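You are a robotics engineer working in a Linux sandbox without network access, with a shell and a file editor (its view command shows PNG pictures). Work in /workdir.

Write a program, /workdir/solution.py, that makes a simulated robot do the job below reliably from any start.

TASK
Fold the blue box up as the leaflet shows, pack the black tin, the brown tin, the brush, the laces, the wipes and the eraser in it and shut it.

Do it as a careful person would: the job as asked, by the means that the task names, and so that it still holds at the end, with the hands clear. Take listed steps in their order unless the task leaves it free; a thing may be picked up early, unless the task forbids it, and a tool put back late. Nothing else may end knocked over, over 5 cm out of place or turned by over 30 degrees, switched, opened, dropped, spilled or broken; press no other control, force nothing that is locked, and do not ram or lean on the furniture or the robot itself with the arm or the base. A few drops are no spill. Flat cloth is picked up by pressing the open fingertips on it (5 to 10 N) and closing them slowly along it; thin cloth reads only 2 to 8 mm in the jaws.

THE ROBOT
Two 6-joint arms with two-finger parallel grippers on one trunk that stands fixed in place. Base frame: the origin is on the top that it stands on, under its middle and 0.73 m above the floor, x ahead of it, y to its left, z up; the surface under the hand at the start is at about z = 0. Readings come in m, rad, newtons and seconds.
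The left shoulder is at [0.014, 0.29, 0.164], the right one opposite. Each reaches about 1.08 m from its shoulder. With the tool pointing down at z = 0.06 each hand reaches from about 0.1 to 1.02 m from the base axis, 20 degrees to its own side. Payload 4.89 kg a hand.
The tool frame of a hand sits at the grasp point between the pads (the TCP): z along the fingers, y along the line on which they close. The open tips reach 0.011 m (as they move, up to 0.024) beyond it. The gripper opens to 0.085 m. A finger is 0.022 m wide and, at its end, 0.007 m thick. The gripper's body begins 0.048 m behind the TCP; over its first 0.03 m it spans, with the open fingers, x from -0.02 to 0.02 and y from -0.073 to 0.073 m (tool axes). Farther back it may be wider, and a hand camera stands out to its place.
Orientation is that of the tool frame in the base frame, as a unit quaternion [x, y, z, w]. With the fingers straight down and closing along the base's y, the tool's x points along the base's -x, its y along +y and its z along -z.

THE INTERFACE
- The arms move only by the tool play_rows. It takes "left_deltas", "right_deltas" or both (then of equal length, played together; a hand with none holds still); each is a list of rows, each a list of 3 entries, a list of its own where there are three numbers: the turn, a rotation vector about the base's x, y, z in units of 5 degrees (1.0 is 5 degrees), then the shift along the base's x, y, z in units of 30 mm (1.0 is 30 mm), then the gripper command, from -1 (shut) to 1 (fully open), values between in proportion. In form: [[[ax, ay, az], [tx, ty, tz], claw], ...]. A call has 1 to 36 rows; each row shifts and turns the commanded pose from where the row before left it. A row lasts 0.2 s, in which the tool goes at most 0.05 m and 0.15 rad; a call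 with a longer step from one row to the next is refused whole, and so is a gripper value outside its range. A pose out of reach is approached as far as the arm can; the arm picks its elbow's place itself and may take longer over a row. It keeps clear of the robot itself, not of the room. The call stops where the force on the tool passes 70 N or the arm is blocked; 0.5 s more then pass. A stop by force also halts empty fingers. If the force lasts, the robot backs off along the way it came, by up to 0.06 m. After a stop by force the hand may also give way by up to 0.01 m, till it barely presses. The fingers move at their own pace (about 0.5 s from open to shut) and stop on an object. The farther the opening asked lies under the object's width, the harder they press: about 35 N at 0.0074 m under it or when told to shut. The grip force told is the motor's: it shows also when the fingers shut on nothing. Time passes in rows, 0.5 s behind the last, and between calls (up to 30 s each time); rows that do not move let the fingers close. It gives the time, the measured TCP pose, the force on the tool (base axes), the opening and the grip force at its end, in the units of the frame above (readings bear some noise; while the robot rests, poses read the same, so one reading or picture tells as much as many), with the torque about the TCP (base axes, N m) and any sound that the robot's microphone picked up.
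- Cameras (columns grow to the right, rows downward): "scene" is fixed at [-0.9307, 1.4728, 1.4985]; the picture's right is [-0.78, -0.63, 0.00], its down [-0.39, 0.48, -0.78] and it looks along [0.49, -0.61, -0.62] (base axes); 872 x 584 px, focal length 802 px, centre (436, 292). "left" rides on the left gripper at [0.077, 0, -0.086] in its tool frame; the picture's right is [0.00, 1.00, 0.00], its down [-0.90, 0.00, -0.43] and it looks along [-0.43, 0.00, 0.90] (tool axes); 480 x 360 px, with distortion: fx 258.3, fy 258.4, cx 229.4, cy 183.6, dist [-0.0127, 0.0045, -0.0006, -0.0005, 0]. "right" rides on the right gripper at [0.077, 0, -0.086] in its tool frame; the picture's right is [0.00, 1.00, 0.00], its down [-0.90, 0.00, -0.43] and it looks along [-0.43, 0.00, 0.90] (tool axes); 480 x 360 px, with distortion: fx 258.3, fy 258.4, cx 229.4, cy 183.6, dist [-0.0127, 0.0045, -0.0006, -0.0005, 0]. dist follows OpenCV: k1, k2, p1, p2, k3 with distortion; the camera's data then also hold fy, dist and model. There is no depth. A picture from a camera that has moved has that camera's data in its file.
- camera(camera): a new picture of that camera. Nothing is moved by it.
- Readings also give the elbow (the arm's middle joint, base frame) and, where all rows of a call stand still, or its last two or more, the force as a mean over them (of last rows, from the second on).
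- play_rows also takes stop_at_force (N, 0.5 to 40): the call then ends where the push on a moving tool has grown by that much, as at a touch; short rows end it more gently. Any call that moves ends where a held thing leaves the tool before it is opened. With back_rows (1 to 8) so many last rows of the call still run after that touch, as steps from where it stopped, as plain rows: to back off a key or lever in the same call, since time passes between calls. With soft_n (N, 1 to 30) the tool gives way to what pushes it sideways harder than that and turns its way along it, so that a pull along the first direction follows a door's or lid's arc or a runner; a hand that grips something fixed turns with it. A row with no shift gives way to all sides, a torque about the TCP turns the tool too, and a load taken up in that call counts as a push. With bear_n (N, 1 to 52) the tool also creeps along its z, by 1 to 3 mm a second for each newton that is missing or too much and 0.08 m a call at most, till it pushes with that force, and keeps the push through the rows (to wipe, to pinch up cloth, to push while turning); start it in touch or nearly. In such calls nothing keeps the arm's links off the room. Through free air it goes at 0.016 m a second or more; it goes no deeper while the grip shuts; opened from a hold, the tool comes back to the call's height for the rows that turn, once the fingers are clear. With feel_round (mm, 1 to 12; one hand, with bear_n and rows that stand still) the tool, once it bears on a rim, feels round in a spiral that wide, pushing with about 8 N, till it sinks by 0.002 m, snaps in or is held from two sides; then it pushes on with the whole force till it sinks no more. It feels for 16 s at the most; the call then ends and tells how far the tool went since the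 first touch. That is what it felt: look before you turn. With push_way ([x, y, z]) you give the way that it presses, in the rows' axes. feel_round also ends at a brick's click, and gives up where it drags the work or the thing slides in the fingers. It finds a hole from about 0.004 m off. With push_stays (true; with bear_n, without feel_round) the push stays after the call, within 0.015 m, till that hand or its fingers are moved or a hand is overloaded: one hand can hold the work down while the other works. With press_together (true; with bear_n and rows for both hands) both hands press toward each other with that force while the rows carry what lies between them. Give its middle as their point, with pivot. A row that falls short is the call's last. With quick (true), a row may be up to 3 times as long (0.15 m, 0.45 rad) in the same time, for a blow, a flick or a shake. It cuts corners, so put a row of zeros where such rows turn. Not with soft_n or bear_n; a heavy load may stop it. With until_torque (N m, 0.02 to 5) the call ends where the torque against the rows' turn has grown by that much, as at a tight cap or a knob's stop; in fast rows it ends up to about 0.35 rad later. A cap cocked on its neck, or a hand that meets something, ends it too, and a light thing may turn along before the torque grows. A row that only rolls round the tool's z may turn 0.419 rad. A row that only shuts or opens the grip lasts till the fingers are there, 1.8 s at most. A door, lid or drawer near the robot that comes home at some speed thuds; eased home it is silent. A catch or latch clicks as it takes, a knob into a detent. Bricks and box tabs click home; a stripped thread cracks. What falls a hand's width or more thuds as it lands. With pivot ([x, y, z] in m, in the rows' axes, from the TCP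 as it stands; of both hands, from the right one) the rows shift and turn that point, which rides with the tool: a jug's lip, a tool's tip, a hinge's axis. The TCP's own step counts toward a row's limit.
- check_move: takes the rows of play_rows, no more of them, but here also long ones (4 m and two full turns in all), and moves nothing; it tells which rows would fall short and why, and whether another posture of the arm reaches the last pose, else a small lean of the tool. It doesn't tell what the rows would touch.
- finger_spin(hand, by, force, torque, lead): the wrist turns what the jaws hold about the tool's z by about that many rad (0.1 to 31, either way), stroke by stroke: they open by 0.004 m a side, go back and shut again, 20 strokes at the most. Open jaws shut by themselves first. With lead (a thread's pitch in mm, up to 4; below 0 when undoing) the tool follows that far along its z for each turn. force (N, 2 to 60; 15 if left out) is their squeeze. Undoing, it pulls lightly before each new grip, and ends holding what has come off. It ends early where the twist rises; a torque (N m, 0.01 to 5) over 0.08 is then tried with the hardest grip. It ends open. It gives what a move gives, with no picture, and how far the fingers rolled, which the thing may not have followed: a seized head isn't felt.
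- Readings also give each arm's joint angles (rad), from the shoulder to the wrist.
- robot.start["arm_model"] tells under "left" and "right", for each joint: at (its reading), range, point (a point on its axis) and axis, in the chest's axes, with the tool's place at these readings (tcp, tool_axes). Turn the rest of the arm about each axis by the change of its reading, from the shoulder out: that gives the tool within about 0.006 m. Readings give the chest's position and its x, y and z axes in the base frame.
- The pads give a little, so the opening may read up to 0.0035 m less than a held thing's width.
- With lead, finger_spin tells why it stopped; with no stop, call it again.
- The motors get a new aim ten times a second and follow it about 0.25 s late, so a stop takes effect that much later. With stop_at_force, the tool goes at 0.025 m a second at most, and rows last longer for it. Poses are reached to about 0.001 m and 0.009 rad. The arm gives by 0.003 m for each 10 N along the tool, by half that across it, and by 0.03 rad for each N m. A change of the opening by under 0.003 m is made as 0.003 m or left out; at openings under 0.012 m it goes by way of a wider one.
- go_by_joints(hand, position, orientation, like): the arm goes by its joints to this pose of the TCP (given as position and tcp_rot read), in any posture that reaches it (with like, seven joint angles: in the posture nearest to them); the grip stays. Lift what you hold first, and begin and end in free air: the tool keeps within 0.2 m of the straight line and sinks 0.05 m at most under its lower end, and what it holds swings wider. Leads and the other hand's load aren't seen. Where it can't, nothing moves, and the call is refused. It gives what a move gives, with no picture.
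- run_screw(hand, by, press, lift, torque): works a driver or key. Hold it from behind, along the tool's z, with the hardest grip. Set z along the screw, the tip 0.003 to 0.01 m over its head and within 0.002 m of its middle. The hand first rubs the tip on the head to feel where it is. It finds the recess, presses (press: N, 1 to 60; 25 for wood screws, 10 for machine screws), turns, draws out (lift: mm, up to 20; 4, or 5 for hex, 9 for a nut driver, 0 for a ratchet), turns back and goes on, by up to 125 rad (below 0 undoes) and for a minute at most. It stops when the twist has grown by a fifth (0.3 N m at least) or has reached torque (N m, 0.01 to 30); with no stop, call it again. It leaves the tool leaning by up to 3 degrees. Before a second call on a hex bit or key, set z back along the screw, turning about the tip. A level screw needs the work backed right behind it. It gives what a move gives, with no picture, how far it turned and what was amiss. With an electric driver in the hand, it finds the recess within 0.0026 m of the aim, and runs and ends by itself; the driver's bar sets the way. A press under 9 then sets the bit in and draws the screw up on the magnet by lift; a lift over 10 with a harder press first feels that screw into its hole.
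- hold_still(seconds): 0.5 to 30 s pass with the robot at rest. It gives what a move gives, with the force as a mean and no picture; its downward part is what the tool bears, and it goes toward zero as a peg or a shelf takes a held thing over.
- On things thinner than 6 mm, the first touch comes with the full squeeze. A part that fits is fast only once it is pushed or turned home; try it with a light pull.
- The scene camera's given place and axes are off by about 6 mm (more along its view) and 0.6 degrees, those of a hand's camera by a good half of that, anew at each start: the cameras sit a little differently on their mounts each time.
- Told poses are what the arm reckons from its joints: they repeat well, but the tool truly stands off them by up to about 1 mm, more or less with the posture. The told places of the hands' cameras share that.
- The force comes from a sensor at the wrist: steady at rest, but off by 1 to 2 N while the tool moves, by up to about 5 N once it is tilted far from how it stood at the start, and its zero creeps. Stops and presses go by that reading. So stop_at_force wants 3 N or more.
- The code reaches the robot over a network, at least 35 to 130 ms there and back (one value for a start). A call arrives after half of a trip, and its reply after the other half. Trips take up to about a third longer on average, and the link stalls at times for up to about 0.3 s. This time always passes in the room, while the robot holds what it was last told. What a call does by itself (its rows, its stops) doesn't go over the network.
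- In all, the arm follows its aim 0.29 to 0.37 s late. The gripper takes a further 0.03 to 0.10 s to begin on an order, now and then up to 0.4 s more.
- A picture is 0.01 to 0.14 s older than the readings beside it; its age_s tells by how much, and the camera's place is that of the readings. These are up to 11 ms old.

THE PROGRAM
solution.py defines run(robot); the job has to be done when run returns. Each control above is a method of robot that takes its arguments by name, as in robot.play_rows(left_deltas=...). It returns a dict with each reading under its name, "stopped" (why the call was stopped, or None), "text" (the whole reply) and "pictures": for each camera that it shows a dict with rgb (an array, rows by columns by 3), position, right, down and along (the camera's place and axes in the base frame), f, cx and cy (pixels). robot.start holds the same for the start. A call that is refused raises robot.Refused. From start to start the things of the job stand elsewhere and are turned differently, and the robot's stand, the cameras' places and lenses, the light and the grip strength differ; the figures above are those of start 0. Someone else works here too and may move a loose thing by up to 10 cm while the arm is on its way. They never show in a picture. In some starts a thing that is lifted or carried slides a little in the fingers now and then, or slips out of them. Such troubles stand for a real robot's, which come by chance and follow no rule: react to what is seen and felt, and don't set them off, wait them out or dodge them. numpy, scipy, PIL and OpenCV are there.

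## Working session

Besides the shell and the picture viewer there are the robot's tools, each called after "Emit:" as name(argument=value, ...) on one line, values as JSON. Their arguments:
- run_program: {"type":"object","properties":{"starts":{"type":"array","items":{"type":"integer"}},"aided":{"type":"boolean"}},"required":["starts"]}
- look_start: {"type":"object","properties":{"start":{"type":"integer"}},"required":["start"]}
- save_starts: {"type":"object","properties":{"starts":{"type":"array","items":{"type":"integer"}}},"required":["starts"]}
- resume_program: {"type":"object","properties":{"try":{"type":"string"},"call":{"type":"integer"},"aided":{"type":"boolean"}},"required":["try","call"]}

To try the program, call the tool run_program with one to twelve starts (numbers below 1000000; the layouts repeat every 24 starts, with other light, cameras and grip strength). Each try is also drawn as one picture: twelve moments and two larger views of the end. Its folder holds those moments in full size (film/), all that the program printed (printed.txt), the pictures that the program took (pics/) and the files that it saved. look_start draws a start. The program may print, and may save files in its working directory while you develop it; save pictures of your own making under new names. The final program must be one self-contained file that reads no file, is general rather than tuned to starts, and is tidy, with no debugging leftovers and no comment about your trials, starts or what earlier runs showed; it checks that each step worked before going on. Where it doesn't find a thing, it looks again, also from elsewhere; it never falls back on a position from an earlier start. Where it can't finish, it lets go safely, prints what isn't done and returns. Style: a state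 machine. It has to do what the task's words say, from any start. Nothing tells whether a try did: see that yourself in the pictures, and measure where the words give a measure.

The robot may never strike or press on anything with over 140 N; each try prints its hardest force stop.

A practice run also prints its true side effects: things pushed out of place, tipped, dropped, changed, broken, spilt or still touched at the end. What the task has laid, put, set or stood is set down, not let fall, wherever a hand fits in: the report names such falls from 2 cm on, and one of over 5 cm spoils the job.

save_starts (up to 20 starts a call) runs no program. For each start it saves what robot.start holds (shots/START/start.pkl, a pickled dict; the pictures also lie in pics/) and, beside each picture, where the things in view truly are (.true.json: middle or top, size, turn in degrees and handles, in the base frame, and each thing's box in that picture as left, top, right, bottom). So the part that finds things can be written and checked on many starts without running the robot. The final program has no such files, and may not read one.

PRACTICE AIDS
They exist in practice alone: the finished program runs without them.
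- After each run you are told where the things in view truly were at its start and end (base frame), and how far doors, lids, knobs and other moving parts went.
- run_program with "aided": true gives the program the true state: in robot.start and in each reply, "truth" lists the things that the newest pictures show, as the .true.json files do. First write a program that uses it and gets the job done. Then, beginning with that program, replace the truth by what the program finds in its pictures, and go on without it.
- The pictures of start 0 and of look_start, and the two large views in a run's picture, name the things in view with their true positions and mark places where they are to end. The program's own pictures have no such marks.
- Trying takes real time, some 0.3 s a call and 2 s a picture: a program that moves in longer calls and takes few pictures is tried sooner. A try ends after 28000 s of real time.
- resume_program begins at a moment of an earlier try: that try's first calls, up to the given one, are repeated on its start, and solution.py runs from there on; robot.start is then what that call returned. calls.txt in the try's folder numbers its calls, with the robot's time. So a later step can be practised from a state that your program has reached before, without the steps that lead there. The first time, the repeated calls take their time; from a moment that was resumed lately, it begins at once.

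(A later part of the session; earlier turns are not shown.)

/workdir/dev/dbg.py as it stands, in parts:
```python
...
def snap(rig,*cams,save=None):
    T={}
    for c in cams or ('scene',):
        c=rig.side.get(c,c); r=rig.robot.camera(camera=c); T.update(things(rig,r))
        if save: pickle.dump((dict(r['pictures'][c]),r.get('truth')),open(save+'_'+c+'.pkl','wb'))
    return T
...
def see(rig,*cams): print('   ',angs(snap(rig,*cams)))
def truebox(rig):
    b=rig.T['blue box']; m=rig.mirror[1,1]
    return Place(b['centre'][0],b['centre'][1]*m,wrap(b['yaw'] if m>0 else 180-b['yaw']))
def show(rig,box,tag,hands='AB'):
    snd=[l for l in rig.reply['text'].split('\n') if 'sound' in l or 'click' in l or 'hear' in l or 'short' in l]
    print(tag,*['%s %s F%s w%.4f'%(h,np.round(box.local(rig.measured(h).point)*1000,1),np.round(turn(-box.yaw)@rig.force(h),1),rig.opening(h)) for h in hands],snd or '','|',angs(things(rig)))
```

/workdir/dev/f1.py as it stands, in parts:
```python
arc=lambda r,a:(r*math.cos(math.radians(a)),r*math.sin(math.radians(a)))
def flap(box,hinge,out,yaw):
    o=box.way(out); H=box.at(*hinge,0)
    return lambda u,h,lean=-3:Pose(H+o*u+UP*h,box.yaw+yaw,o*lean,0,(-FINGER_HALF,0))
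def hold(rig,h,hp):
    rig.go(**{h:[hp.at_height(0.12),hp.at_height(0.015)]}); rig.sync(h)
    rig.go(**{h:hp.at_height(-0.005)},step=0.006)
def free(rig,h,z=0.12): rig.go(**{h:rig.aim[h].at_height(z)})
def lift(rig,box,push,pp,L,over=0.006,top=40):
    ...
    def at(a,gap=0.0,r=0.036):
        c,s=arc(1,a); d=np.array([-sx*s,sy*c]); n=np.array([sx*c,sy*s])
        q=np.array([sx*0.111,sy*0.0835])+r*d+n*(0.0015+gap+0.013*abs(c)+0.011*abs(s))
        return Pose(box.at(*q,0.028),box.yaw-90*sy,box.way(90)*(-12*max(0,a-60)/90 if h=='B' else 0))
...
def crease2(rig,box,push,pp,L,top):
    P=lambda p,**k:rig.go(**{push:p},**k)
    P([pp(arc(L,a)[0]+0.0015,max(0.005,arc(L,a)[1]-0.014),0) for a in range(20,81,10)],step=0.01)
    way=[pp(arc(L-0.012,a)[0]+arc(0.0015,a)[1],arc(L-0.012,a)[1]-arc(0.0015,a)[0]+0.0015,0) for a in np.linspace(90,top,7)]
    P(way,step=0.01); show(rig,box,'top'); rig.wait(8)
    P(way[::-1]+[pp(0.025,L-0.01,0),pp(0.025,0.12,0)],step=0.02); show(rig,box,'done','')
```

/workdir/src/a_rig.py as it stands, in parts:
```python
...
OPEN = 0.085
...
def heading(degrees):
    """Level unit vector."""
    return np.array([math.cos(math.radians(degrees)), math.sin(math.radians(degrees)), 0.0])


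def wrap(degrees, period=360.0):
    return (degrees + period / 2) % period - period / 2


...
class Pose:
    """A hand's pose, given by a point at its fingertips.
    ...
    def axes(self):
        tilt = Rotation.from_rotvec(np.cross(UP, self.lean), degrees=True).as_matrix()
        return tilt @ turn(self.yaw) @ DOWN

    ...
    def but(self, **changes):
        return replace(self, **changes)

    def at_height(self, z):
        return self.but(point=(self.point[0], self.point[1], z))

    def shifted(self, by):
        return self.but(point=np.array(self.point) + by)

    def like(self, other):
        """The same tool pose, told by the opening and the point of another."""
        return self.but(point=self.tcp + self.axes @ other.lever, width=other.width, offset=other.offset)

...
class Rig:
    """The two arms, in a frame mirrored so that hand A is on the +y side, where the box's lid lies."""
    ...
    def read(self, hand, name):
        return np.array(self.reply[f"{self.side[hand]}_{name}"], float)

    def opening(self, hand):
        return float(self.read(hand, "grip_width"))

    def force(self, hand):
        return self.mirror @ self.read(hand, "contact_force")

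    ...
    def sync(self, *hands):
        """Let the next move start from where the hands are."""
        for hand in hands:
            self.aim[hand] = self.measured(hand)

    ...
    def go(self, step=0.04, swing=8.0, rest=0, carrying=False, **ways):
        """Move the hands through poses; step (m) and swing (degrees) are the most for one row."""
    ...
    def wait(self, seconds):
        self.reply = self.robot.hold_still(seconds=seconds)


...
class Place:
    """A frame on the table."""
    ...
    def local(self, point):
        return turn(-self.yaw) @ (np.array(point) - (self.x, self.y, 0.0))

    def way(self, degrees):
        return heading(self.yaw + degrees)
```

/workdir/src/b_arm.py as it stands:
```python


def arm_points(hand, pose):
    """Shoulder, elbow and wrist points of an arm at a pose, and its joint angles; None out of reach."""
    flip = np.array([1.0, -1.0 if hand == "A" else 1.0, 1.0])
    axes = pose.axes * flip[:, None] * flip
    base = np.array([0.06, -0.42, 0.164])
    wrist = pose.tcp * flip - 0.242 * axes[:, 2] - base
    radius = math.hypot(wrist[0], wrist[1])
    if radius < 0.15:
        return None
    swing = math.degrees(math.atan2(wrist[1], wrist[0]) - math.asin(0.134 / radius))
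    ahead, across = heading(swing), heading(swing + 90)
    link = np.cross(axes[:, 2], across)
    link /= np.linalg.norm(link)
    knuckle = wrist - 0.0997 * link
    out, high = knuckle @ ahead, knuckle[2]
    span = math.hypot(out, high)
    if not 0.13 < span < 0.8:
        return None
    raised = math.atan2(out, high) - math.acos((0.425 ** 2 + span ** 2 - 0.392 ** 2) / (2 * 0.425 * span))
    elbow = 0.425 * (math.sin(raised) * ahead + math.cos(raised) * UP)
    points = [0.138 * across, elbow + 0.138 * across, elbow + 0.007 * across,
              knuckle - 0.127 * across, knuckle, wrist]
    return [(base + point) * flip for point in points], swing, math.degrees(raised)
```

```bash
cd /workdir; cat > dev/pack.py <<'EOF'
import numpy as np, itertools, random, sys
from scipy.optimize import minimize
IT={'t1':(52,52,1),'t2':(52,52,1),'brush':(92,32,0),'laces':(75,30,0),'wipes':(66,44,0),'eraser':(52,30,0)}
N=list(IT)
def rect(cx,cy,hx,hy): return (cx,cy,hx,hy,0)
def dist(a,b):
    dx=abs(a[0]-b[0])-a[2]-b[2]; dy=abs(a[1]-b[1])-a[3]-b[3]
    return (np.hypot(max(dx,0),max(dy,0))+min(max(dx,dy),0))-a[4]-b[4]
def slacks(v,rot,order):
    S=[];body={};out=[]
    for i,n in enumerate(N):
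        L,W,r=IT[n]; x,y=v[2*i:2*i+2]
        body[n]=(x,y,0,0,26) if r else ((x,y,W/2,L/2,0) if rot[i] else (x,y,L/2,W/2,0))
    for k,n in enumerate(order):
        i=N.index(n); L,W,r=IT[n]; b=body[n]; x,y=b[:2]
        hx,hy=b[2]+b[4],b[3]+b[4]
        out+=[93+2-(x+hx),x-hx+93+2,70+2-(y+hy),y-hy+64+2]
        f=(x,y,W/2+15,11,0) if rot[i] else (x,y,11,W/2+15,0)
        g=(x,y,W/2+24,14,0) if rot[i] else (x,y,14,W/2+24,0)
        out+=[105-x-g[2],x-g[2]+105,y-g[3]+78,dist(g,(77,84,32,2,0)),dist(g,(-77,84,32,2,0))]
        for m in order[:k]: out+=[dist(b,body[m]),dist(f,body[m])]
    return np.array(out)
best=[]
import time; t0=time.time(); random.seed(int(sys.argv[1])); np.random.seed(int(sys.argv[1]))
while time.time()-t0<100:
    rot=[random.random()<.5 for _ in N]; order=random.sample(N,6)
    v=np.r_[(np.random.rand(6,2)*2-1).__mul__([65,45]).ravel(),-20]
    r=minimize(lambda v:-v[-1],v,jac=lambda v:np.r_[np.zeros(12),-1],constraints={'type':'ineq','fun':lambda v:slacks(v,rot,order)-v[-1]},method='SLSQP',options={'maxiter':40})
    best.append((slacks(r.x,rot,order).min(),rot,order,r.x[:12].round(0)))
best.sort(key=lambda b:-b[0]); print(len(best))
for b in best[:4]: print(round(b[0],1),[(n,*b[3][2*N.index(n):2*N.index(n)+2].astype(int).tolist(),'X' if b[1][N.index(n)] else 'Y') for n in b[2]])
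EOF
(python3 dev/pack.py 1 & python3 dev/pack.py 2; wait)
```

```text
698
0.8 [('t1', -68, 15, 'Y'), ('t2', -23, 43, 'Y'), ('eraser', -65, -39, 'X'), ('laces', 65, 34, 'X'), ('brush', 33, -18, 'X'), ('wipes', -16, -27, 'Y')]
0.7 [('t1', 2, 8, 'Y'), ('eraser', -68, 4, 'Y'), ('t2', 54, -39, 'X'), ('wipes', 61, 35, 'Y'), ('brush', -30, 55, 'Y'), ('laces', -30, -38, 'Y')]
0.7 [('laces', 57, 42, 'Y'), ('eraser', -56, 27, 'Y'), ('t1', -3, 13, 'Y'), ('t2', 1, -39, 'X'), ('wipes', -59, -29, 'Y'), ('brush', 64, -19, 'X')]
0.6 [('t1', 54, -36, 'X'), ('laces', -65, -28, 'X'), ('t2', -35, 31, 'Y'), ('eraser', -20, -39, 'X'), ('wipes', 61, 33, 'Y'), ('brush', 12, -1, 'X')]
684
1.3 [('laces', -54, -38, 'Y'), ('t1', -7, 44, 'X'), ('brush', -64, 25, 'X'), ('eraser', 64, -26, 'X'), ('t2', 20, -23, 'Y'), ('wipes', 58, 38, 'X')]
1.0 [('wipes', 58, -28, 'X'), ('t2', 54, 32, 'X'), ('t1', -6, -39, 'X'), ('brush', -53, -6, 'X'), ('laces', -9, 56, 'Y'), ('eraser', -2, 14, 'X')]
0.7 [('brush', -48, -36, 'Y'), ('laces', 65, 32, 'X'), ('t2', 24, -4, 'Y'), ('wipes', -9, 49, 'Y'), ('eraser', 65, -39, 'X'), ('t1', -68, 31, 'Y')]
0.7 [('laces', -48, 42, 'Y'), ('t2', 16, 27, 'Y'), ('wipes', 16, -32, 'X'), ('eraser', 68, -26, 'Y'), ('brush', -38, -19, 'X'), ('t1', 68, 31, 'Y')]
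```

```bash
cd /workdir; cat > dev/pack.py <<'EOF'
import numpy as np, itertools, random, sys, math
from scipy.optimize import minimize
IT={'t1':(52,52,1),'t2':(52,52,1),'brush':(92,32,0),'laces':(75,30,0),'wipes':(66,44,0),'eraser':(52,30,0)}
N=list(IT)
def dist(a,b):
    dx=abs(a[0]-b[0])-a[2]-b[2]; dy=abs(a[1]-b[1])-a[3]-b[3]
    return (math.hypot(max(dx,0),max(dy,0))+min(max(dx,dy),0))-a[4]-b[4]
def slacks(v,rot,grip,order):
    body={};out=[]
    for i,n in enumerate(N):
        L,W,r=IT[n]; x,y=v[2*i:2*i+2]
        body[n]=(x,y,0,0,26) if r else ((x,y,W/2,L/2,0) if rot[i] else (x,y,L/2,W/2,0))
    for k,n in enumerate(order):
        i=N.index(n); L,W,r=IT[n]; b=body[n]; x,y=b[:2]
        hx,hy=b[2]+b[4],b[3]+b[4]
        out+=[98-(x+hx),x-hx+98,81-(y+hy),y-hy+70]
        gx=rot[i]!=(grip[i] and n in('wipes','eraser'))
        f=(x,y,hx+15,11,0) if gx else (x,y,11,hy+15,0)
        g=(x,y,hx+20,14,0) if gx else (x,y,14,hy+20,0)
        out+=[105-x-g[2],x-g[2]+105,y-g[3]+78,dist(g,(77,84,32,2,0)),dist(g,(-77,84,32,2,0))]
        for m in order[:k]: out+=[dist(b,body[m]),dist(f,body[m])]
    return np.array(out)
def solve(v,rot,grip,order):
    r=minimize(lambda v:-v[-1],np.r_[v,-10],jac=lambda v:np.r_[np.zeros(12),-1],constraints={'type':'ineq','fun':lambda v:slacks(v.tolist(),rot,grip,order)-v[-1]},method='SLSQP',options={'maxiter':25,'ftol':0.02})
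    return slacks(r.x,rot,grip,order).min(),rot,grip,order,r.x[:12]
best=[]
import time; t0=time.time(); random.seed(int(sys.argv[1])); np.random.seed(int(sys.argv[1]))
while time.time()-t0<240:
    cur=solve((np.random.rand(6,2)*2-1).__mul__([65,45]).ravel(),[random.random()<.5 for _ in N],[random.random()<.3 for _ in N],random.sample(N,6))
    for it in range(150):
        _,rot,grip,order,v=cur; rot=list(rot);grip=list(grip);order=list(order);v=v.copy(); u=random.random(); i,j=random.sample(range(6),2)
        if u<.3: rot[i]=not rot[i]
        elif u<.4: grip[random.choice((4,5))]^=True
        elif u<.65: order.insert(j,order.pop(i))
        else: v[[2*i,2*i+1,2*j,2*j+1]]=v[[2*j,2*j+1,2*i,2*i+1]]; rot[i]^=random.random()<.5; rot[j]^=random.random()<.5
        new=solve(v,rot,grip,order)
        if new[0]>cur[0]-0.1: cur=new
    best.append(cur)
best.sort(key=lambda b:-b[0]); print(len(best))
for b in best[:5]: print(round(b[0],1),[(n,*b[4][2*N.index(n):2*N.index(n)+2].round().astype(int).tolist(),('X' if b[1][N.index(n)] else 'Y')+('long' if b[2][N.index(n)] and n in('wipes','eraser') else '')) for n in b[3]])
EOF
(python3 dev/pack.py 1 & python3 dev/pack.py 2; wait)
```

```text
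53
7.0 [('eraser', 74, -18, 'Xlong'), ('brush', -45, -35, 'Y'), ('wipes', 30, -18, 'Xlong'), ('t2', 52, 48, 'X'), ('laces', -63, 29, 'X'), ('t1', -15, 42, 'Y')]
6.7 [('eraser', 9, 2, 'Y'), ('t1', 65, 29, 'Y'), ('wipes', 45, -41, 'Ylong'), ('laces', -1, 59, 'Y'), ('t2', -65, 25, 'Y'), ('brush', -40, -35, 'Y')]
6.5 [('t1', 9, 12, 'Y'), ('eraser', 13, 59, 'Ylong'), ('t2', 65, 26, 'Y'), ('laces', 48, -36, 'Y'), ('wipes', -57, 33, 'Y'), ('brush', -45, -35, 'Y')]
6.4 [('brush', 11, -18, 'X'), ('t2', 64, -26, 'Y'), ('t1', 53, 49, 'X'), ('laces', -24, 51, 'Y'), ('eraser', -77, -19, 'Xlong'), ('wipes', -33, -19, 'Xlong')]
6.4 [('brush', -11, 29, 'X'), ('laces', -64, 37, 'X'), ('wipes', 70, -19, 'Xlong'), ('eraser', 26, -26, 'Xlong'), ('t1', 52, 47, 'X'), ('t2', -53, -38, 'X')]
52
7.5 [('t2', -23, -36, 'X'), ('laces', -24, 36, 'X'), ('brush', 45, 13, 'Y'), ('wipes', -68, 20, 'Xlong'), ('t1', 52, -36, 'X'), ('eraser', 40, 58, 'Ylong')]
7.0 [('laces', -23, -25, 'X'), ('brush', 45, -10, 'Y'), ('wipes', -67, -18, 'Xlong'), ('t1', -52, 48, 'X'), ('eraser', 48, -48, 'Ylong'), ('t2', 22, 39, 'X')]
6.8 [('laces', -54, -36, 'Y'), ('eraser', -52, 59, 'Ylong'), ('t2', -52, 11, 'X'), ('wipes', 3, 36, 'Xlong'), ('brush', 45, -35, 'Y'), ('t1', 57, 29, 'Y')]
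6.5 [('t2', -53, 49, 'X'), ('laces', 25, 60, 'Y'), ('brush', -11, -18, 'X'), ('wipes', 53, 1, 'Y'), ('t1', -61, -25, 'Y'), ('eraser', 53, -42, 'Ylong')]
6.3 [('wipes', -41, -42, 'Ylong'), ('t1', -2, 12, 'X'), ('brush', 46, -36, 'Y'), ('laces', 64, 30, 'X'), ('eraser', -1, 60, 'Ylong'), ('t2', -64, 28, 'Y')]
```

```bash
cd /workdir; cat > dev/e33.py <<'EOF'
def carry(rig,box,name,x,y,long,W,H):
    t=rig.T[name]; c=rig.mirror@t['centre']; th=t['yaw']*rig.mirror[1,1]
    yaw=0 if 'tin' in name else wrap(th+(90 if long else 0)-20,180)+20
    z=H-0.012
    p=Pose((c[0],c[1],z),yaw,width=min(OPEN,W+0.024))
    rig.go(B=[p.at_height(0.1),p.at_height(0.04)]); rig.sync('B')
    g=p.but(width=W-0.006); rig.go(B=g.like(p),step=0.015); rig.go(B=g,rest=3); w=rig.opening('B')
    q=g.but(point=box.at(x,y,z+0.0035),yaw=box.yaw+(90 if long else 0))
    rig.go(B=[g.at_height(0.09),q.at_height(0.09),q.at_height(0.04)],carrying=True); rig.sync('B'); rig.go(B=q,step=0.01,carrying=True)
    f=rig.force('B'); rig.go(B=q.like(q.but(width=W+0.005)),rest=2); rig.go(B=rig.aim['B'].at_height(0.1)); snap(rig,'B')
    print(name,w,rig.read('B','grip_force'),f,np.round(box.local(rig.mirror@rig.T[name]['centre'])*1000),rig.T[name]['yaw'])
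def run(robot):
    rig=Rig(robot,True); snap(rig); box=truebox(rig)
    rig.go(A=Pose((0.3,0.25,0.15),-90)); rig.go(B=Pose((0.28,-0.1,0.15),90)); snap(rig,'B','scene')
    for a in (('black tin',0.009,0.012,0,0.052,0.021),('eraser',0.013,0.059,1,0.052,0.018),('brown tin',0.065,0.026,0,0.052,0.021),('wipes',-0.057,0.033,0,0.044,0.02),('brush',-0.045,-0.035,0,0.032,0.023)):
        carry(rig,box,*a)
    p=Pose(box.at(0.04,-0.083,0.035),box.yaw,width=0.03)
    rig.go(B=[p.at_height(0.13),p.at_height(0.07)]); rig.sync('B'); rig.go(B=p,step=0.015); rig.go(B=rig.aim['B'].like(p.but(width=0)),rest=2)
    goal=Place(0.22,-0.13,0); q=rig.aim['B']
    rig.go(B=q.but(point=goal.at(*box.local(q.point)),yaw=0),step=0.015); rig.go(B=rig.aim['B'].like(p),rest=1); rig.go(B=rig.aim['B'].at_height(0.13))
    snap(rig); box=truebox(rig); print(box)
    rig.go(B=Pose(box.at(0.0,0.12,0.13),90)); rig.go(A=Pose(box.at(0.04,0.33,0.13),-90))
    hp=Pose(box.at(0.0,0.175,0),box.yaw+90,box.way(90)*-10,0.06)
    hold(rig,'B',hp); rig.go(B=hp.at_height(-0.008)); see(rig)
    pp=flap(box,(0.03,0.303),90,-90)
    lift(rig,box,'A',pp,0.046); crease2(rig,box,'A',pp,0.046,166); free(rig,'B'); see(rig)
EOF
cat src/a_rig.py dev/dbg.py dev/f1.py dev/e33.py > solution.py; python3 -m py_compile solution.py
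```

```text
(no output)
```

Emit:
resume_program(try="034_start1", call=220, aided=true)

```text
start 1: the program crashed; ended at 469 s after 25 calls; force stops 0; side effects: none; picture: runs/037_start1/film.png
truly, at the start (base frame, m): blue box middle [0.233, -0.122, 0.002], turned -172.0 degrees; black tin middle [0.279, 0.171, 0.011], turned -30.0 degrees; blue box inside top [0.233, -0.124, 0.003], turned -172.0 degrees; brown tin middle [0.19, 0.247, 0.011], turned 170.0 degrees; brush middle [0.269, 0.328, 0.012], turned 156.0 degrees; laces middle [0.019, 0.128, 0.009], turned 82.0 degrees; wipes middle [0.153, 0.163, 0.01], turned -164.0 degrees; eraser middle [0.381, 0.14, 0.009], turned -50.0 degrees; blue box left front ear middle [0.349, 0.007, 0.002], turned to -0.0 degrees (shut 90.0, open 0.0); blue box left side middle [0.365, -0.104, 0.002], turned to 0.0 degrees (shut 90.0, open 0.0); blue box left back ear middle [0.38, -0.216, 0.002], turned to 0.0 degrees (shut 90.0, open 0.0); blue box front wall middle [0.218, -0.01, 0.002], turned to -0.0 degrees (shut 90.0, open 0.0); blue box wall top middle [0.214, 0.02, 0.002], turned to -0.0 degrees (shut 90.0, open 0.0); blue box inner wall middle [0.21, 0.049, 0.002], turned to -0.0 degrees (shut 90.0, open 0.0); blue box back wall middle [0.248, -0.234, 0.002], turned to -0.0 degrees (shut 90.0, open 0.0)
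truly, at the end (base frame, m): blue box middle [0.253, 0.029, 0.002], turned 180.0 degrees; black tin middle [0.262, 0.017, 0.014], turned -29.0 degrees; blue box inside top [0.253, 0.028, 0.003], turned 180.0 degrees; brown tin middle [0.19, 0.247, 0.011], turned 170.0 degrees; brush middle [0.269, 0.328, 0.012], turned 156.0 degrees; laces middle [0.019, 0.128, 0.009], turned 82.0 degrees; wipes middle [0.153, 0.163, 0.01], turned -164.0 degrees; eraser middle [0.266, -0.03, 0.012], turned 180.0 degrees; blue box left lid wing middle [0.353, -0.196, 0.022], turned to 92.1 degrees (shut 90.0, open 0.0); blue box lid flap middle [0.252, -0.295, 0.002], turned to 0.1 degrees (shut 90.0, open 0.0); blue box wall top middle [0.253, 0.113, 0.055], turned to 81.0 degrees (shut 90.0, open 0.0); blue box lid middle [0.252, -0.192, 0.002], turned to -0.0 degrees (shut 90.0, open 0.0); blue box front wall middle [0.253, 0.116, 0.028], turned to 89.5 degrees (shut 90.0, open 0.0); blue box inner wall middle [0.253, 0.109, 0.03], turned to 98.1 degrees (shut 90.0, open 0.0); blue box right lid wing middle [0.15, -0.195, 0.022], turned to 89.5 degrees (shut 90.0, open 0.0); blue box back wall middle [0.253, -0.084, 0.002], turned to 0.0 degrees (shut 90.0, open 0.0)
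truly, parts that move: blue box left front ear turns from 90 (shut) to 0 (open) degrees: -0 at the start, -0 to -0 on the way, -0 at the end; blue box left side turns from 90 (shut) to 0 (open) degrees: 0 at the start, 0 to 88.7 on the way, 88.7 at the end; blue box left back ear turns from 90 (shut) to 0 (open) degrees: 0 at the start, 0 to 87.4 on the way, 87.4 at the end; blue box front wall turns from 90 (shut) to 0 (open) degrees: -0 at the start, -0 to 89.5 on the way, 89.5 at the end; blue box wall top turns from 90 (shut) to 0 (open) degrees: -0 at the start, -0 to 81 on the way, 81 at the end; blue box inner wall turns from 90 (shut) to 0 (open) degrees: -0 at the start, -0 to 98.1 on the way, 98.1 at the end; blue box back wall turns from 90 (shut) to 0 (open) degrees: -0 at the start, -0 to -0 on the way, 0 at the end; blue box right lid wing turns from 90 (shut) to 0 (open) degrees: 89.5 at the start, 89.5 to 89.5 on the way, 89.5 at the end
black tin 0.0514 0.0 [-0.1  0.8  1.7] [ 9. 12. 14.] -29.0
eraser 0.0522 0.0 [-0.5  0.4  0.2] [13. 59. 12.] 180.0
Traceback (most recent call last):
  File "solution.py", line 309, in run
    carry(rig,box,*a)
    ~~~~~^^^^^^^^^^^^
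  File "solution.py", line 302, in carry
    rig.go(B=[g.at_height(0.09),q.at_height(0.09),q.at_height(0.04)],carrying=True); rig.sync('B'); rig.go(B=q,step=0.01,carrying=True)
    ~~~~~~^^^^^^^^^^^^^^^^^^^^^^^^^^^^^^^^^^^^^^^^^^^^^^^^^^^^^^^^^^^^^^^^^^^^^^^^^
  File "solution.py", line 170, in go
    raise Trouble(stopped)
<run_path>.Trouble: stopped in row 5 (left hand): the arm was blocked (upper arm on something outside); the commanded pose is now the measured one
```

```bash
cd /workdir; cat src/a_rig.py src/b_arm.py > /tmp/k.py; cat >> /tmp/k.py <<'EOF'
np.set_printoptions(precision=3,suppress=True)
import sys; sys.path.insert(0,'dev')
for p in ((0.19,-0.247,0.01),(0.19,-0.247,0.1),(0.21,-0.2,0.09),(0.23,-0.15,0.09),(0.153,-0.163,0.1),(0.27,-0.33,0.1),(0.1,-0.13,0.1),(0.02,-0.13,0.1),(0.3,-0.42,0.1)):
    for l in (0,12):
        d=np.array(p)-(0.06,-0.42,p[2]); d/=np.linalg.norm(d)
        r=arm_points('B',Pose(p,0,d*l,0.05)); print(p,l,r[0][1],r[0][2],round(r[1]),round(r[2]))
EOF
python3 /tmp/k.py; tail -3 runs/037_start1/calls.txt; ls runs/037_start1/film
```

```text
243 464.1 s play_rows
244 465.7 s play_rows
245 468.9 s play_rows
00_426s.png
01_426s.png
02_426s.png
03_426s.png
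04_426s.png
05_426s.png
06_433s.png
07_433s.png
08_457s.png
09_457s.png
10_469s.png
11_469s.pngTraceback (most recent call last):
  File "/tmp/k.py", line 223, in <module>
    r=arm_points('B',Pose(p,0,d*l,0.05)); print(p,l,r[0][1],r[0][2],round(r[1]),round(r[2]))
                                                    ~^^^
TypeError: 'NoneType' object is not subscriptable
```

View /workdir/runs/037_start1/film.png

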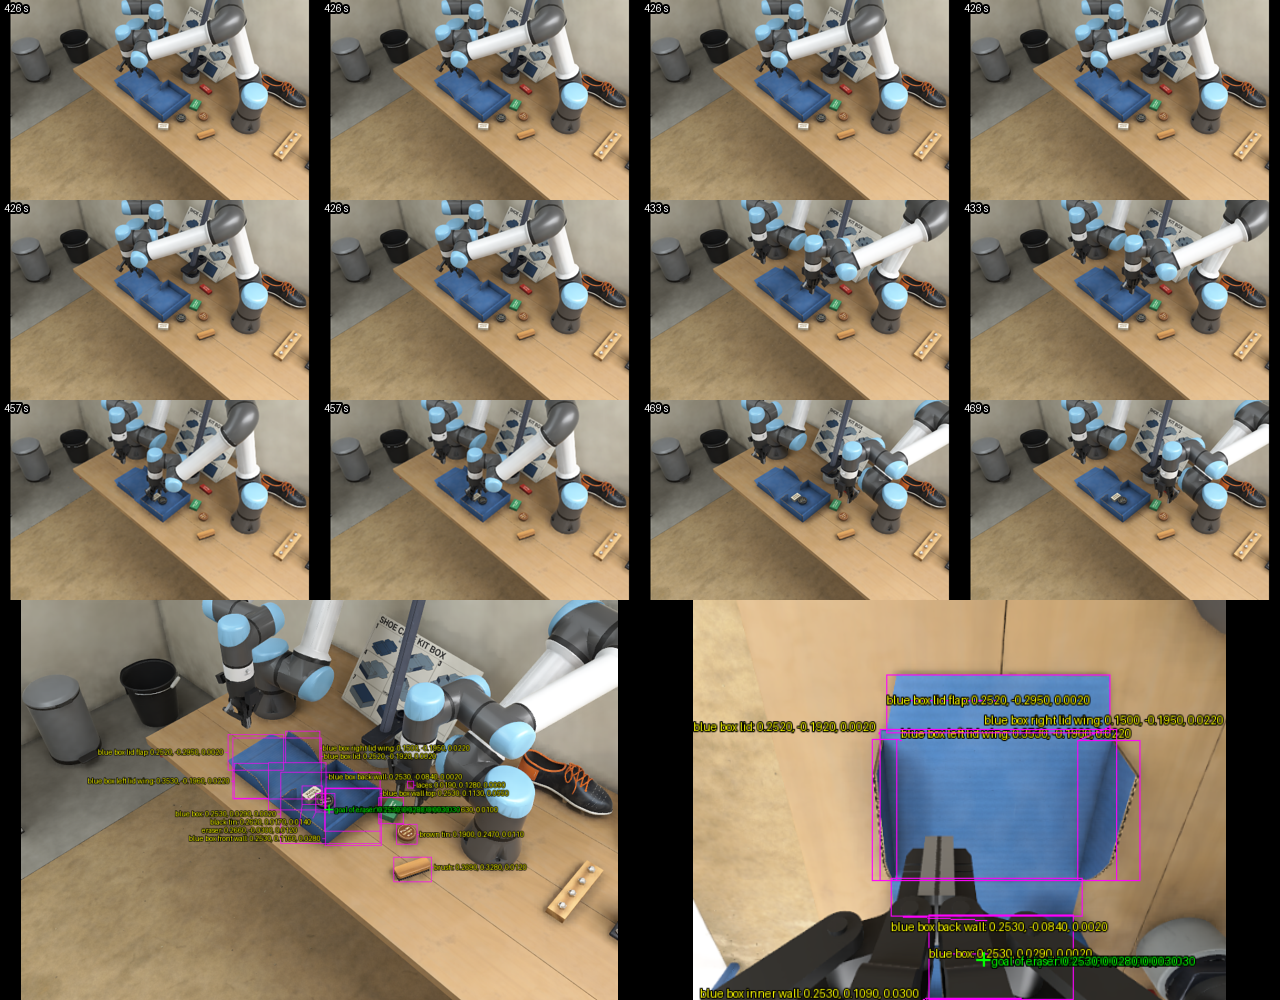

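```bash
cd /workdir; cat dev/layouts.py | head -20; cat src/a_rig.py src/b_arm.py > /tmp/k.py; cat >> /tmp/k.py <<'EOF'
import json,glob
np.set_printoptions(precision=3,suppress=True)
for s in range(24):
    T={}
    for f in glob.glob('shots/%d/pics/*.true.json'%s):
        for t in json.load(open(f))['things']: T[t['name']]=t
    b=T.get('blue box'); 
    if not b: print(s,'no box',list(T)[:9]); continue
    m=-1 if s in(1,21) else 1
    box=Place(b['centre'][0],b['centre'][1]*m,wrap(b['yaw'] if m>0 else 180-b['yaw']))
    l=T.get('leaflet'); g=None
    if l:
        n=heading(l['yaw']-90); n=n if n@np.array(l['centre'])*1<0 else -n
        foot=np.array(l['centre'])*(1,1,0)+n*l['size'][1]/2; foot[1]*=m; n[1]*=m
        g=[round((box.at(0.16,y)-foot)@n,3) for y in(-0.06,0.06)]; 
    near=[box.at(-0.177,y)[:2] for y in(-0.06,0.06)]
    print(s,'box %.3f %.3f %3.0f'%(box.x,box.y,box.yaw),'leaf',foot[:2],'%.0f'%wrap(math.degrees(math.atan2(-n[1],-n[0]))),'gap',np.array(g),'near',*near,'far r',np.array([np.linalg.norm(box.at(0.177,y)[:2]-(0.06,0.42)) for y in(-0.06,0.06)]))
EOF
python3 /tmp/k.py
```

```text
import json,glob,numpy as np,cv2,pickle
def truth(s):
    T={}
    for f in glob.glob('/workdir/shots/%d/pics/*.true.json'%s):
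        d=json.load(open(f))
        for t in (d['things'] if isinstance(d,dict) else d): T[t['name']]=t
    return T
half=[(0,-.1965),(.043,-.1965),(.045,-.1995),(.074,-.1995),(.076,-.1965),(.102,-.1965),(.102,-.1465),(.1065,-.1395),(.1065,-.0865),(.110,-.0865),(.110,-.1425),(.14,-.1425),(.158,-.11),(.160,-.0835),(.160,.0835),(.158,.11),(.14,.1425),(.110,.1425),(.110,.0865),(.1065,.0865),(.1065,.14),(.1016,.148),(.146,.19),(.146,.297),(.1016,.297),(.097,.303),(.088,.349),(0,.349)]
OUT=np.array(half+[(-x,y) for x,y in half[::-1]])
def R2(d):
    a=np.radians(d); return np.array([[np.cos(a),-np.sin(a)],[np.sin(a),np.cos(a)]])
if __name__=='__main__':
    ims=[]
    S=300
    for s in range(24):
        T=truth(s); im=np.full((270,390,3),255,'u1')
        px=lambda P:np.int32(np.c_[195-np.atleast_2d(P)[:,1]*S,230-np.atleast_2d(P)[:,0]*S])
        b=T.get('blue box')
        if b: cv2.fillPoly(im,[px(OUT@R2(b['yaw']).T+b['centre'][:2])],(230,160,90))
        for n,t in T.items():
0 box 0.109 0.234  -3 leaf [0.5  0.16] -3 gap [0.234 0.234] near [-0.071  0.183] [-0.065  0.303] far r [0.339 0.266]
1 box 0.233 0.122  -8 leaf [0.5  0.16] -3 gap None near [0.049 0.087] [0.066 0.206] far r [0.511 0.443]
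2 box 0.181 0.170   0 leaf [0.351 0.243] 1 gap [0.012 0.01 ] near [0.004 0.11 ] [0.004 0.23 ] far r [0.43  0.353]
3 box 0.104 0.184  -8 leaf [ 0.547 -0.78 ] 0 gap [0.293 0.277] near [-0.08   0.149] [-0.063  0.268] far r [0.383 0.304]
4 box 0.128 0.231  14 leaf [0.355 0.347] 7 gap [0.074 0.088] near [-0.029  0.13 ] [-0.058  0.246] far r [0.326 0.242]
5 box 0.155 0.188   5 leaf [0.443 0.169] -5 gap [0.12  0.141] near [-0.016  0.113] [-0.027  0.232] far r [0.391 0.309]
6 box 0.156 0.175  -1 leaf [ 0.547 -0.88 ] 0 gap [0.233 0.23 ] near [-0.022  0.118] [-0.02   0.238] far r [0.411 0.332]
7 box 0.094 0.224   1 leaf [0.384 0.305] 0 gap [0.129 0.132] near [-0.082  0.161] [-0.084  0.281] far r [0.33  0.248]
8 box 0.084 0.159   4 leaf [ 0.547 -0.88 ] 0 gap [0.3   0.308] near [-0.088  0.087] [-0.097  0.207] far r [0.37  0.272]
9 box 0.104 0.196 -17 leaf [ 0.547 -0.78 ] 0 gap [0.308 0.273] near [-0.083  0.19 ] [-0.048  0.305] far r [0.386 0.318]
10 box 0.161 0.227 -23 leaf [0.397 0.16 ] 2 gap [0.113 0.063] near [-0.025  0.241] [0.022 0.351] far r [0.398 0.354]
11 box 0.175 0.167  20 leaf [0.485 0.072] 13 gap [0.115 0.129] near [0.029 0.05 ] [-0.012  0.163] far r [0.391 0.294]
12 box 0.153 0.222  10 leaf [0.481 0.149] 17 gap [0.14  0.126] near [-0.011  0.132] [-0.032  0.25 ] far r [0.358 0.279]
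13 box 0.109 0.219  10 leaf [0.413 0.26 ] -10 gap [0.121 0.162] near [-0.055  0.129] [-0.076  0.247] far r [0.327 0.24 ]
14 box 0.100 0.232 -10 leaf [0.356 0.359] 4 gap [0.123 0.094] near [-0.085  0.204] [-0.064  0.322] far r [0.345 0.276]
15 box 0.206 0.270  -4 leaf [0.371 0.27 ] 0 gap [0.009 0.001] near [0.025 0.222] [0.034 0.342] far r [0.388 0.342]
16 box 0.121 0.166   1 leaf [ 0.547 -0.88 ] 0 gap [0.265 0.268] near [-0.055  0.103] [-0.057  0.223] far r [0.392 0.304]
17 box 0.169 0.181  12 leaf [ 0.547 -0.88 ] 0 gap [0.21  0.234] near [0.008 0.086] [-0.017  0.203] far r [0.394 0.305]
18 box 0.242 0.040  37 leaf [ 0.503 -0.022] 7 gap [0.083 0.143] near [ 0.137 -0.114] [ 0.065 -0.019] far r [0.482 0.365]
19 box 0.071 0.211  28 leaf [ 0.497 -0.83 ] 0 gap [0.257 0.313] near [-0.057  0.075] [-0.113  0.181] far r [0.265 0.157]
20 box 0.158 0.235 -23 leaf [0.455 0.227] -13 gap [0.144 0.123] near [-0.028  0.249] [0.019 0.359] far r [0.39  0.347]
21 box 0.162 0.181   0 leaf [0.455 0.227] -13 gap None near [-0.015  0.121] [-0.015  0.241] far r [0.409 0.331]
22 box 0.150 0.198 -13 leaf [0.362 0.165] -1 gap [0.068 0.043] near [-0.036  0.179] [-0.009  0.296] far r [0.406 0.343]
23 box 0.089 0.232  -6 leaf [0.452 0.172] 0 gap [0.21  0.197] near [-0.093  0.191] [-0.081  0.31 ] far r [0.332 0.257]
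```

```bash
cd /workdir; cat src/a_rig.py src/b_arm.py > /tmp/k.py; cat >> /tmp/k.py <<'EOF'
import json,glob
for s in range(24):
    T={}
    for f in glob.glob('shots/%d/pics/*.true.json'%s):
        for t in json.load(open(f))['things']: T[t['name']]=t
    m=-1 if s in(1,21) else 1
    o=[]
    for n in ('black tin','brown tin','brush','laces','wipes','eraser'):
        if n not in T: o.append(n[:4]+'?'); continue
        c=T[n]['centre']; r=math.hypot(c[0]-0.06,c[1]*m+0.42)
        o.append('%s %d,%d%s'%(n[:4],c[0]*100,c[1]*m*100,' r%d'%(r*1000) if r<0.26 else ''))
    print(s,' | '.join(o))
EOF
python3 /tmp/k.py; python3 - <<'EOF'
import cv2,json,numpy as np,glob
ims=[]
for s in (0,1,2,5,11,21):
    f='/workdir/shots/%d/pics/000_scene'%s; im=cv2.imread(f+'.png'); c=json.load(open(f+'.json'))
    c=c.get('camera',c)
    R=np.array([c['right'],c['down'],c['along']]); P=lambda p:(lambda q:(q[:2]/q[2]*c['f']+(c['cx'],c['cy'])))(R@(np.array(p)-c['position']))
    u,v=P((0,0,0.1)).astype(int); im=cv2.copyMakeBorder(im,100,100,100,100,0)[v+30:v+170,u+40:u+160]
    im=cv2.resize(im,None,fx=3,fy=3,interpolation=cv2.INTER_CUBIC)
    for p,col in (((0,0,0),0),((0,0,.1),0),((0,0,.2),0),((.05,0,0),1),((0,.05,0),2),((.05,0,.1),1),((0,.05,.1),2)):
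        q=(P(p)-(u-60,v-70))*3; cv2.circle(im,tuple(q.astype(int).tolist()),3,[(0,255,255),(0,0,255),(0,255,0)][col],-1)
    ims.append(im)
cv2.imwrite('/tmp/a.jpg',np.vstack([np.hstack(ims[:3]),np.hstack(ims[3:])]))
EOF
```

```text
0 blac 14,-3 | brow 18,-20 r249 | brus 4,-16 r256 | lace 31,7 | wipe 16,-28 r169 | eras 24,-7
1 blac 27,-17 | brow 19,-24 r216 | brus 26,-32 r228 | lace 1,-12 | wipe 15,-16 | eras 38,-14
2 blac 18,-17 | brow 23,-33 r192 | brus 4,-15 | lace 12,-7 | wipe 33,-19 | eras 29,-10
3 blac 7,-10 | brow 4,-22 r195 | brus 23,-11 | lace? | wipe 26,-2 | eras?
4 blac 18,-5 | brow 35,6 | brus 9,-7 | lace 2,-19 r229 | wipe 27,-6 | eras 19,-15
5 blac 5,-12 | brow 14,-15 | brus 32,-11 | lace 16,-26 r187 | wipe 5,-26 r159 | eras 38,-26
6 blac 3,-13 | brow 24,-32 r205 | brus 12,-29 r137 | lace 36,-10 | wipe 17,-16 | eras 26,-21
7 blac 3,-9 | brow 14,-7 | brus 25,-24 r259 | lace 17,-15 | wipe 23,-2 | eras 4,-20 r220
8 blac 22,-13 | brow 7,-10 | brus 8,-21 r210 | lace 34,-19 | wipe 25,-25 r255 | eras 17,-34 r135
9 blac 11,-24 r187 | brow 36,-20 | brus 16,-12 | lace 23,-5 | wipe? | eras 25,-20
10 blac 9,-3 | brow 28,-19 | brus 8,-13 | lace 22,-5 | wipe 19,-14 | eras 40,-10
11 blac 40,-26 | brow 20,-9 | brus 4,-13 | lace 31,-7 | wipe 21,-29 r195 | eras 30,-16
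12 blac 19,-24 r215 | brow 22,-3 | brus 39,-11 | lace 9,-5 | wipe 32,-1 | eras?
13 blac 7,-13 | brow 30,2 | brus 25,-12 | lace? | wipe 15,-7 | eras 39,-2
14 blac 25,-9 | brow 11,-11 | brus? | lace 0,-10 | wipe 17,-23 r214 | eras 7,-24 r177
15 blac 28,-6 | brow 12,-22 r203 | brus 2,-23 r185 | lace 5,-13 | wipe 24,-16 | eras 11,-2
16 blac 1,-9 | brow 32,-6 | brus 3,-20 r218 | lace? | wipe 21,-13 | eras?
17 blac 1,-11 | brow 18,-37 r134 | brus 12,-19 r235 | lace 14,-28 r155 | wipe 29,-13 | eras 41,-18
18 blac 40,-19 | brow 7,-14 | brus 6,-26 r160 | lace 22,-41 r165 | wipe 19,-21 r248 | eras 34,-36
19 blac 20,-3 | brow 19,-13 | brus 30,-21 | lace? | wipe 9,-27 r146 | eras 25,-11
20 blac 9,-7 | brow 34,2 | brus 10,-16 r256 | lace 25,-21 | wipe 24,-6 | eras 33,-18
21 blac 20,-11 | brow 0,-11 | brus 8,-9 | lace 20,-32 r170 | wipe 0,-26 r168 | eras 16,-24 r205
22 blac? | brow 12,-5 | brus 0,-16 | lace 14,-21 r221 | wipe? | eras?
23 blac 9,-10 | brow 1,-20 r221 | brus 24,-11 | lace 33,-3 | wipe 45,-9 | eras 29,-22
```

View /tmp/a.jpg

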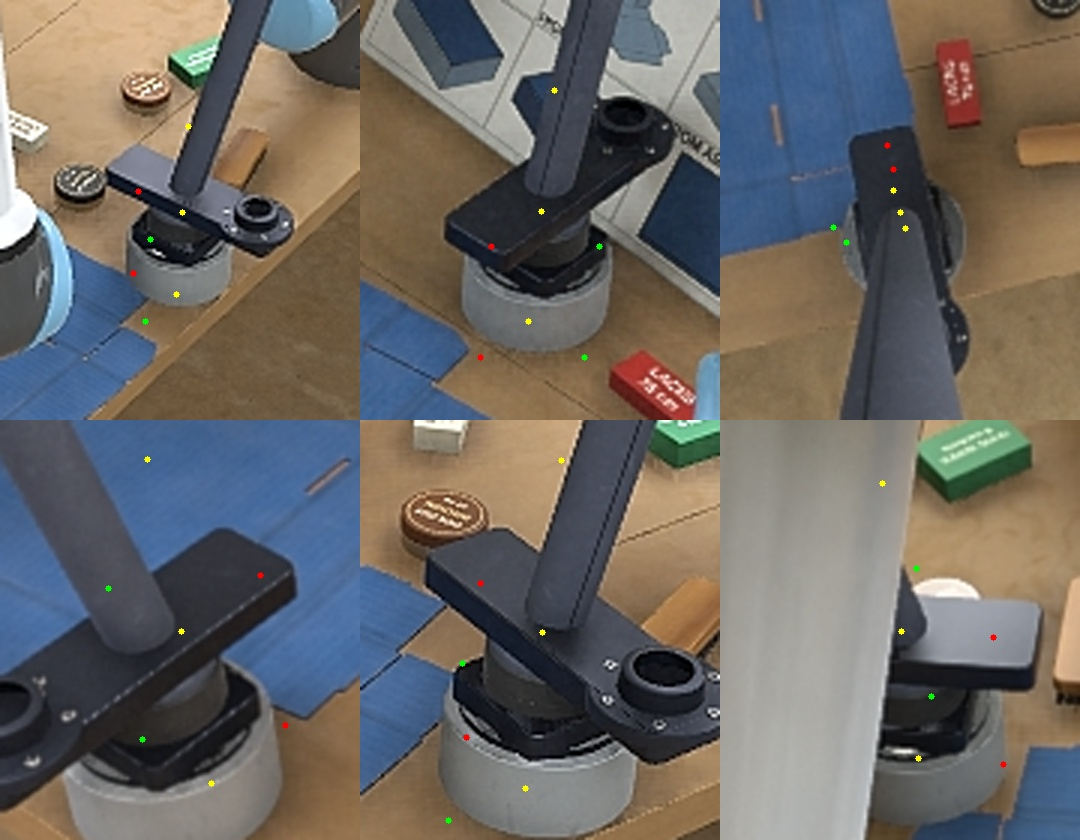

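```bash
cd /workdir
grep -n camera runs/037_start1/calls.txt | tail -3; cat > dev/e34.py <<'EOF'
def run(robot):
    rig=Rig(robot,True); snap(rig); box=truebox(rig)
    rig.aim['B']=rig.aim['B'].but(width=0.057)
    t=rig.T['wipes']; c=rig.mirror@t['centre']; yaw=wrap(-t['yaw'],180)
    p=Pose((c[0],c[1],0.008),yaw,heading(yaw)*10,0.068); g=p.but(width=0.038); q=g.but(point=box.at(-0.057,0.033,0.0115),yaw=0,lean=(10,0,0))
    rig.go(B=[p.at_height(0.08),p.at_height(0.04)]); rig.sync('B'); rig.go(B=g.like(p),step=0.015); rig.go(B=g,rest=3)
    rig.go(B=[g.at_height(0.08),q.at_height(0.08),q.at_height(0.04)],carrying=True); rig.go(B=q,step=0.01); rig.go(B=q.like(q.but(width=0.049)),rest=2); rig.go(B=rig.aim['B'].at_height(0.1))
    p=Pose(box.at(0.04,-0.083,0.035),box.yaw,width=0.03)
    rig.go(B=[p.at_height(0.1),p.at_height(0.07)]); rig.sync('B'); rig.go(B=p,step=0.015); rig.go(B=rig.aim['B'].like(p.but(width=0)),rest=2)
    goal=Place(0.24,-0.11,0); q=rig.aim['B']
    rig.go(B=q.but(point=goal.at(*box.local(q.point)),yaw=0),step=0.015); rig.go(B=rig.aim['B'].like(p),rest=1); rig.go(B=rig.aim['B'].at_height(0.08))
    snap(rig); box=truebox(rig); print(box)
    rig.go(B=Pose(box.at(0.0,0.12,0.1),90)); rig.go(A=Pose(box.at(0.04,0.33,0.1),-90))
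    hp=Pose(box.at(0.0,0.175,0),box.yaw+90,box.way(90)*-10,0.06)
    hold(rig,'B',hp); rig.go(B=hp.at_height(-0.008)); see(rig)
    pp=flap(box,(0.04,0.303),90,-90)
    lift(rig,box,'A',pp,0.046); crease2(rig,box,'A',pp,0.046,166); free(rig,'B'); see(rig)
    print('LIFT')
    p=Pose(box.at(0.04,-0.083,0.035),box.yaw,width=0.03)
    rig.go(B=[p.at_height(0.09),p.at_height(0.07)]); rig.sync('B'); rig.go(B=p,step=0.015); rig.go(B=rig.aim['B'].like(p.but(width=0)),rest=2)
    def g(a,w=0,lean=None):
        c,s=arc(1,a); L=0.2165; d=0.026
        return Pose(box.at(0.0,0.0865+L*c-d*s,0.0015+L*s+d*c),box.yaw,box.way(90)*-min(a,35),w)
    rig.go(A=[g(0,0.04).at_height(0.1),g(0,0.04).at_height(0.06)]); rig.sync('A'); rig.go(A=g(0,0.04),step=0.015); rig.go(A=rig.aim['A'].like(g(0)),rest=2); show(rig,box,'pinch')
    for lo in (5,25,45):
        rig.go(A=[g(a) for a in range(lo,lo+16,5)],step=0.02); snap(rig); show(rig,box,lo+15)
    rig.wait(6); show(rig,box,'dwell')
    rig.go(A=rig.aim['A'].like(g(0,0.05)),rest=2); rig.go(A=rig.aim['A'].shifted(-rig.aim['A'].axes[:,2]*0.05))
    see(rig,'scene')
EOF
cat src/a_rig.py dev/dbg.py dev/f1.py dev/e34.py > solution.py; python3 -m py_compile solution.py
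```

```text
225:225 433.1 s camera
233:233 445.9 s camera
241:241 459.9 s camera
```

Emit:
resume_program(try="037_start1", call=241, aided=true)

```text
start 1: the program crashed; ended at 496 s after 24 calls; force stops 1, the hardest at 70 N; side effects: kit box lid is still touched; picture: runs/038_start1/film.png
truly, at the start (base frame, m): blue box middle [0.233, -0.122, 0.002], turned -172.0 degrees; black tin middle [0.279, 0.171, 0.011], turned -30.0 degrees; blue box inside top [0.233, -0.124, 0.003], turned -172.0 degrees; brown tin middle [0.19, 0.247, 0.011], turned 170.0 degrees; brush middle [0.269, 0.328, 0.012], turned 156.0 degrees; laces middle [0.019, 0.128, 0.009], turned 82.0 degrees; wipes middle [0.153, 0.163, 0.01], turned -164.0 degrees; eraser middle [0.381, 0.14, 0.009], turned -50.0 degrees; blue box left front ear middle [0.349, 0.007, 0.002], turned to -0.0 degrees (shut 90.0, open 0.0); blue box left side middle [0.365, -0.104, 0.002], turned to 0.0 degrees (shut 90.0, open 0.0); blue box left back ear middle [0.38, -0.216, 0.002], turned to 0.0 degrees (shut 90.0, open 0.0); blue box front wall middle [0.218, -0.01, 0.002], turned to -0.0 degrees (shut 90.0, open 0.0); blue box wall top middle [0.214, 0.02, 0.002], turned to -0.0 degrees (shut 90.0, open 0.0); blue box inner wall middle [0.21, 0.049, 0.002], turned to -0.0 degrees (shut 90.0, open 0.0); blue box back wall middle [0.248, -0.234, 0.002], turned to -0.0 degrees (shut 90.0, open 0.0)
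truly, at the end (base frame, m): blue box middle [0.239, 0.109, 0.002], turned -180.0 degrees; black tin middle [0.249, 0.097, 0.014], turned -29.0 degrees; blue box inside top [0.239, 0.108, 0.003], turned -180.0 degrees; brown tin middle [0.19, 0.247, 0.011], turned 170.0 degrees; brush middle [0.269, 0.328, 0.012], turned 156.0 degrees; laces middle [0.019, 0.128, 0.009], turned 82.0 degrees; wipes middle [0.182, 0.078, 0.013], turned 179.0 degrees; eraser middle [0.253, 0.049, 0.012], turned -180.0 degrees; blue box lid middle [0.24, -0.112, 0.002], turned to 0.0 degrees (shut 90.0, open 0.0); blue box lid flap middle [0.24, -0.215, 0.002], turned to 0.1 degrees (shut 90.0, open 0.0); blue box back wall middle [0.239, -0.004, 0.002], turned to -0.0 degrees (shut 90.0, open 0.0); blue box left lid wing middle [0.341, -0.115, 0.022], turned to 92.0 degrees (shut 90.0, open 0.0); blue box right lid wing middle [0.137, -0.116, 0.022], turned to 89.4 degrees (shut 90.0, open 0.0); blue box left back ear middle [0.317, 0.025, 0.029], turned to 87.4 degrees (shut 90.0, open 0.0); blue box right back ear middle [0.162, 0.025, 0.029], turned to 88.1 degrees (shut 90.0, open 0.0); blue box left side middle [0.346, 0.109, 0.028], turned to 88.8 degrees (shut 90.0, open 0.0)
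truly, parts that move: blue box left front ear turns from 90 (shut) to 0 (open) degrees: -0 at the start, -0 to -0 on the way, -0 at the end; blue box left side turns from 90 (shut) to 0 (open) degrees: 0 at the start, 0 to 88.8 on the way, 88.8 at the end; blue box left back ear turns from 90 (shut) to 0 (open) degrees: 0 at the start, 0 to 87.4 on the way, 87.4 at the end; blue box front wall turns from 90 (shut) to 0 (open) degrees: -0 at the start, -0 to 89.9 on the way, 89.6 at the end; blue box wall top turns from 90 (shut) to 0 (open) degrees: -0 at the start, -0 to 81 on the way, 78.6 at the end; blue box inner wall turns from 90 (shut) to 0 (open) degrees: -0 at the start, -0 to 100.5 on the way, 100.5 at the end; blue box back wall turns from 90 (shut) to 0 (open) degrees: -0 at the start, -0.1 to -0 on the way, -0 at the end; blue box right lid wing turns from 90 (shut) to 0 (open) degrees: 89.5 at the start, 89.4 to 89.5 on the way, 89.4 at the end
Place(x=0.239, y=np.float64(-0.109), yaw=0.0)
    box [0.239, 0.109, 0.002] -180.0 0 LBE:87.4 LW:92 LS:88.8 RBE:88.1 RW:89.4
down A [ 40.  355.1  -0. ] F[-0.3  0.   3.1] w0.0000 B [  0.8 175.2   2.6] F[-3.4 -3.9 27.8] w0.0640  | box [0.239, 0.109, 0.002] -180.0 0 LBE:87.4 LW:92 LS:88.8 RBE:88.1 RW:89.4
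Traceback (most recent call last):
  File "solution.py", line 310, in run
    lift(rig,box,'A',pp,0.046); crease2(rig,box,'A',pp,0.046,166); free(rig,'B'); see(rig)
    ~~~~^^^^^^^^^^^^^^^^^^^^^^
  File "solution.py", line 231, in lift
    P([pp(L-0.002,-0.0015),pp(L-over,-0.002)],step=0.004); show(rig,box,'press')
    ~^^^^^^^^^^^^^^^^^^^^^^^^^^^^^^^^^^^^^^^^^^^^^^^^^^^^
  File "solution.py", line 228, in <lambda>
    P=lambda p,**k:rig.go(**{push:p},**k)
                   ~~~~~~^^^^^^^^^^^^^^^^
  File "solution.py", line 170, in go
    raise Trouble(stopped)
<run_path>.Trouble: stopped in row 5 (right hand): the force on the tool passed its limit at 70 N (the readings are from after the stop); the commanded pose is now the measured one
```

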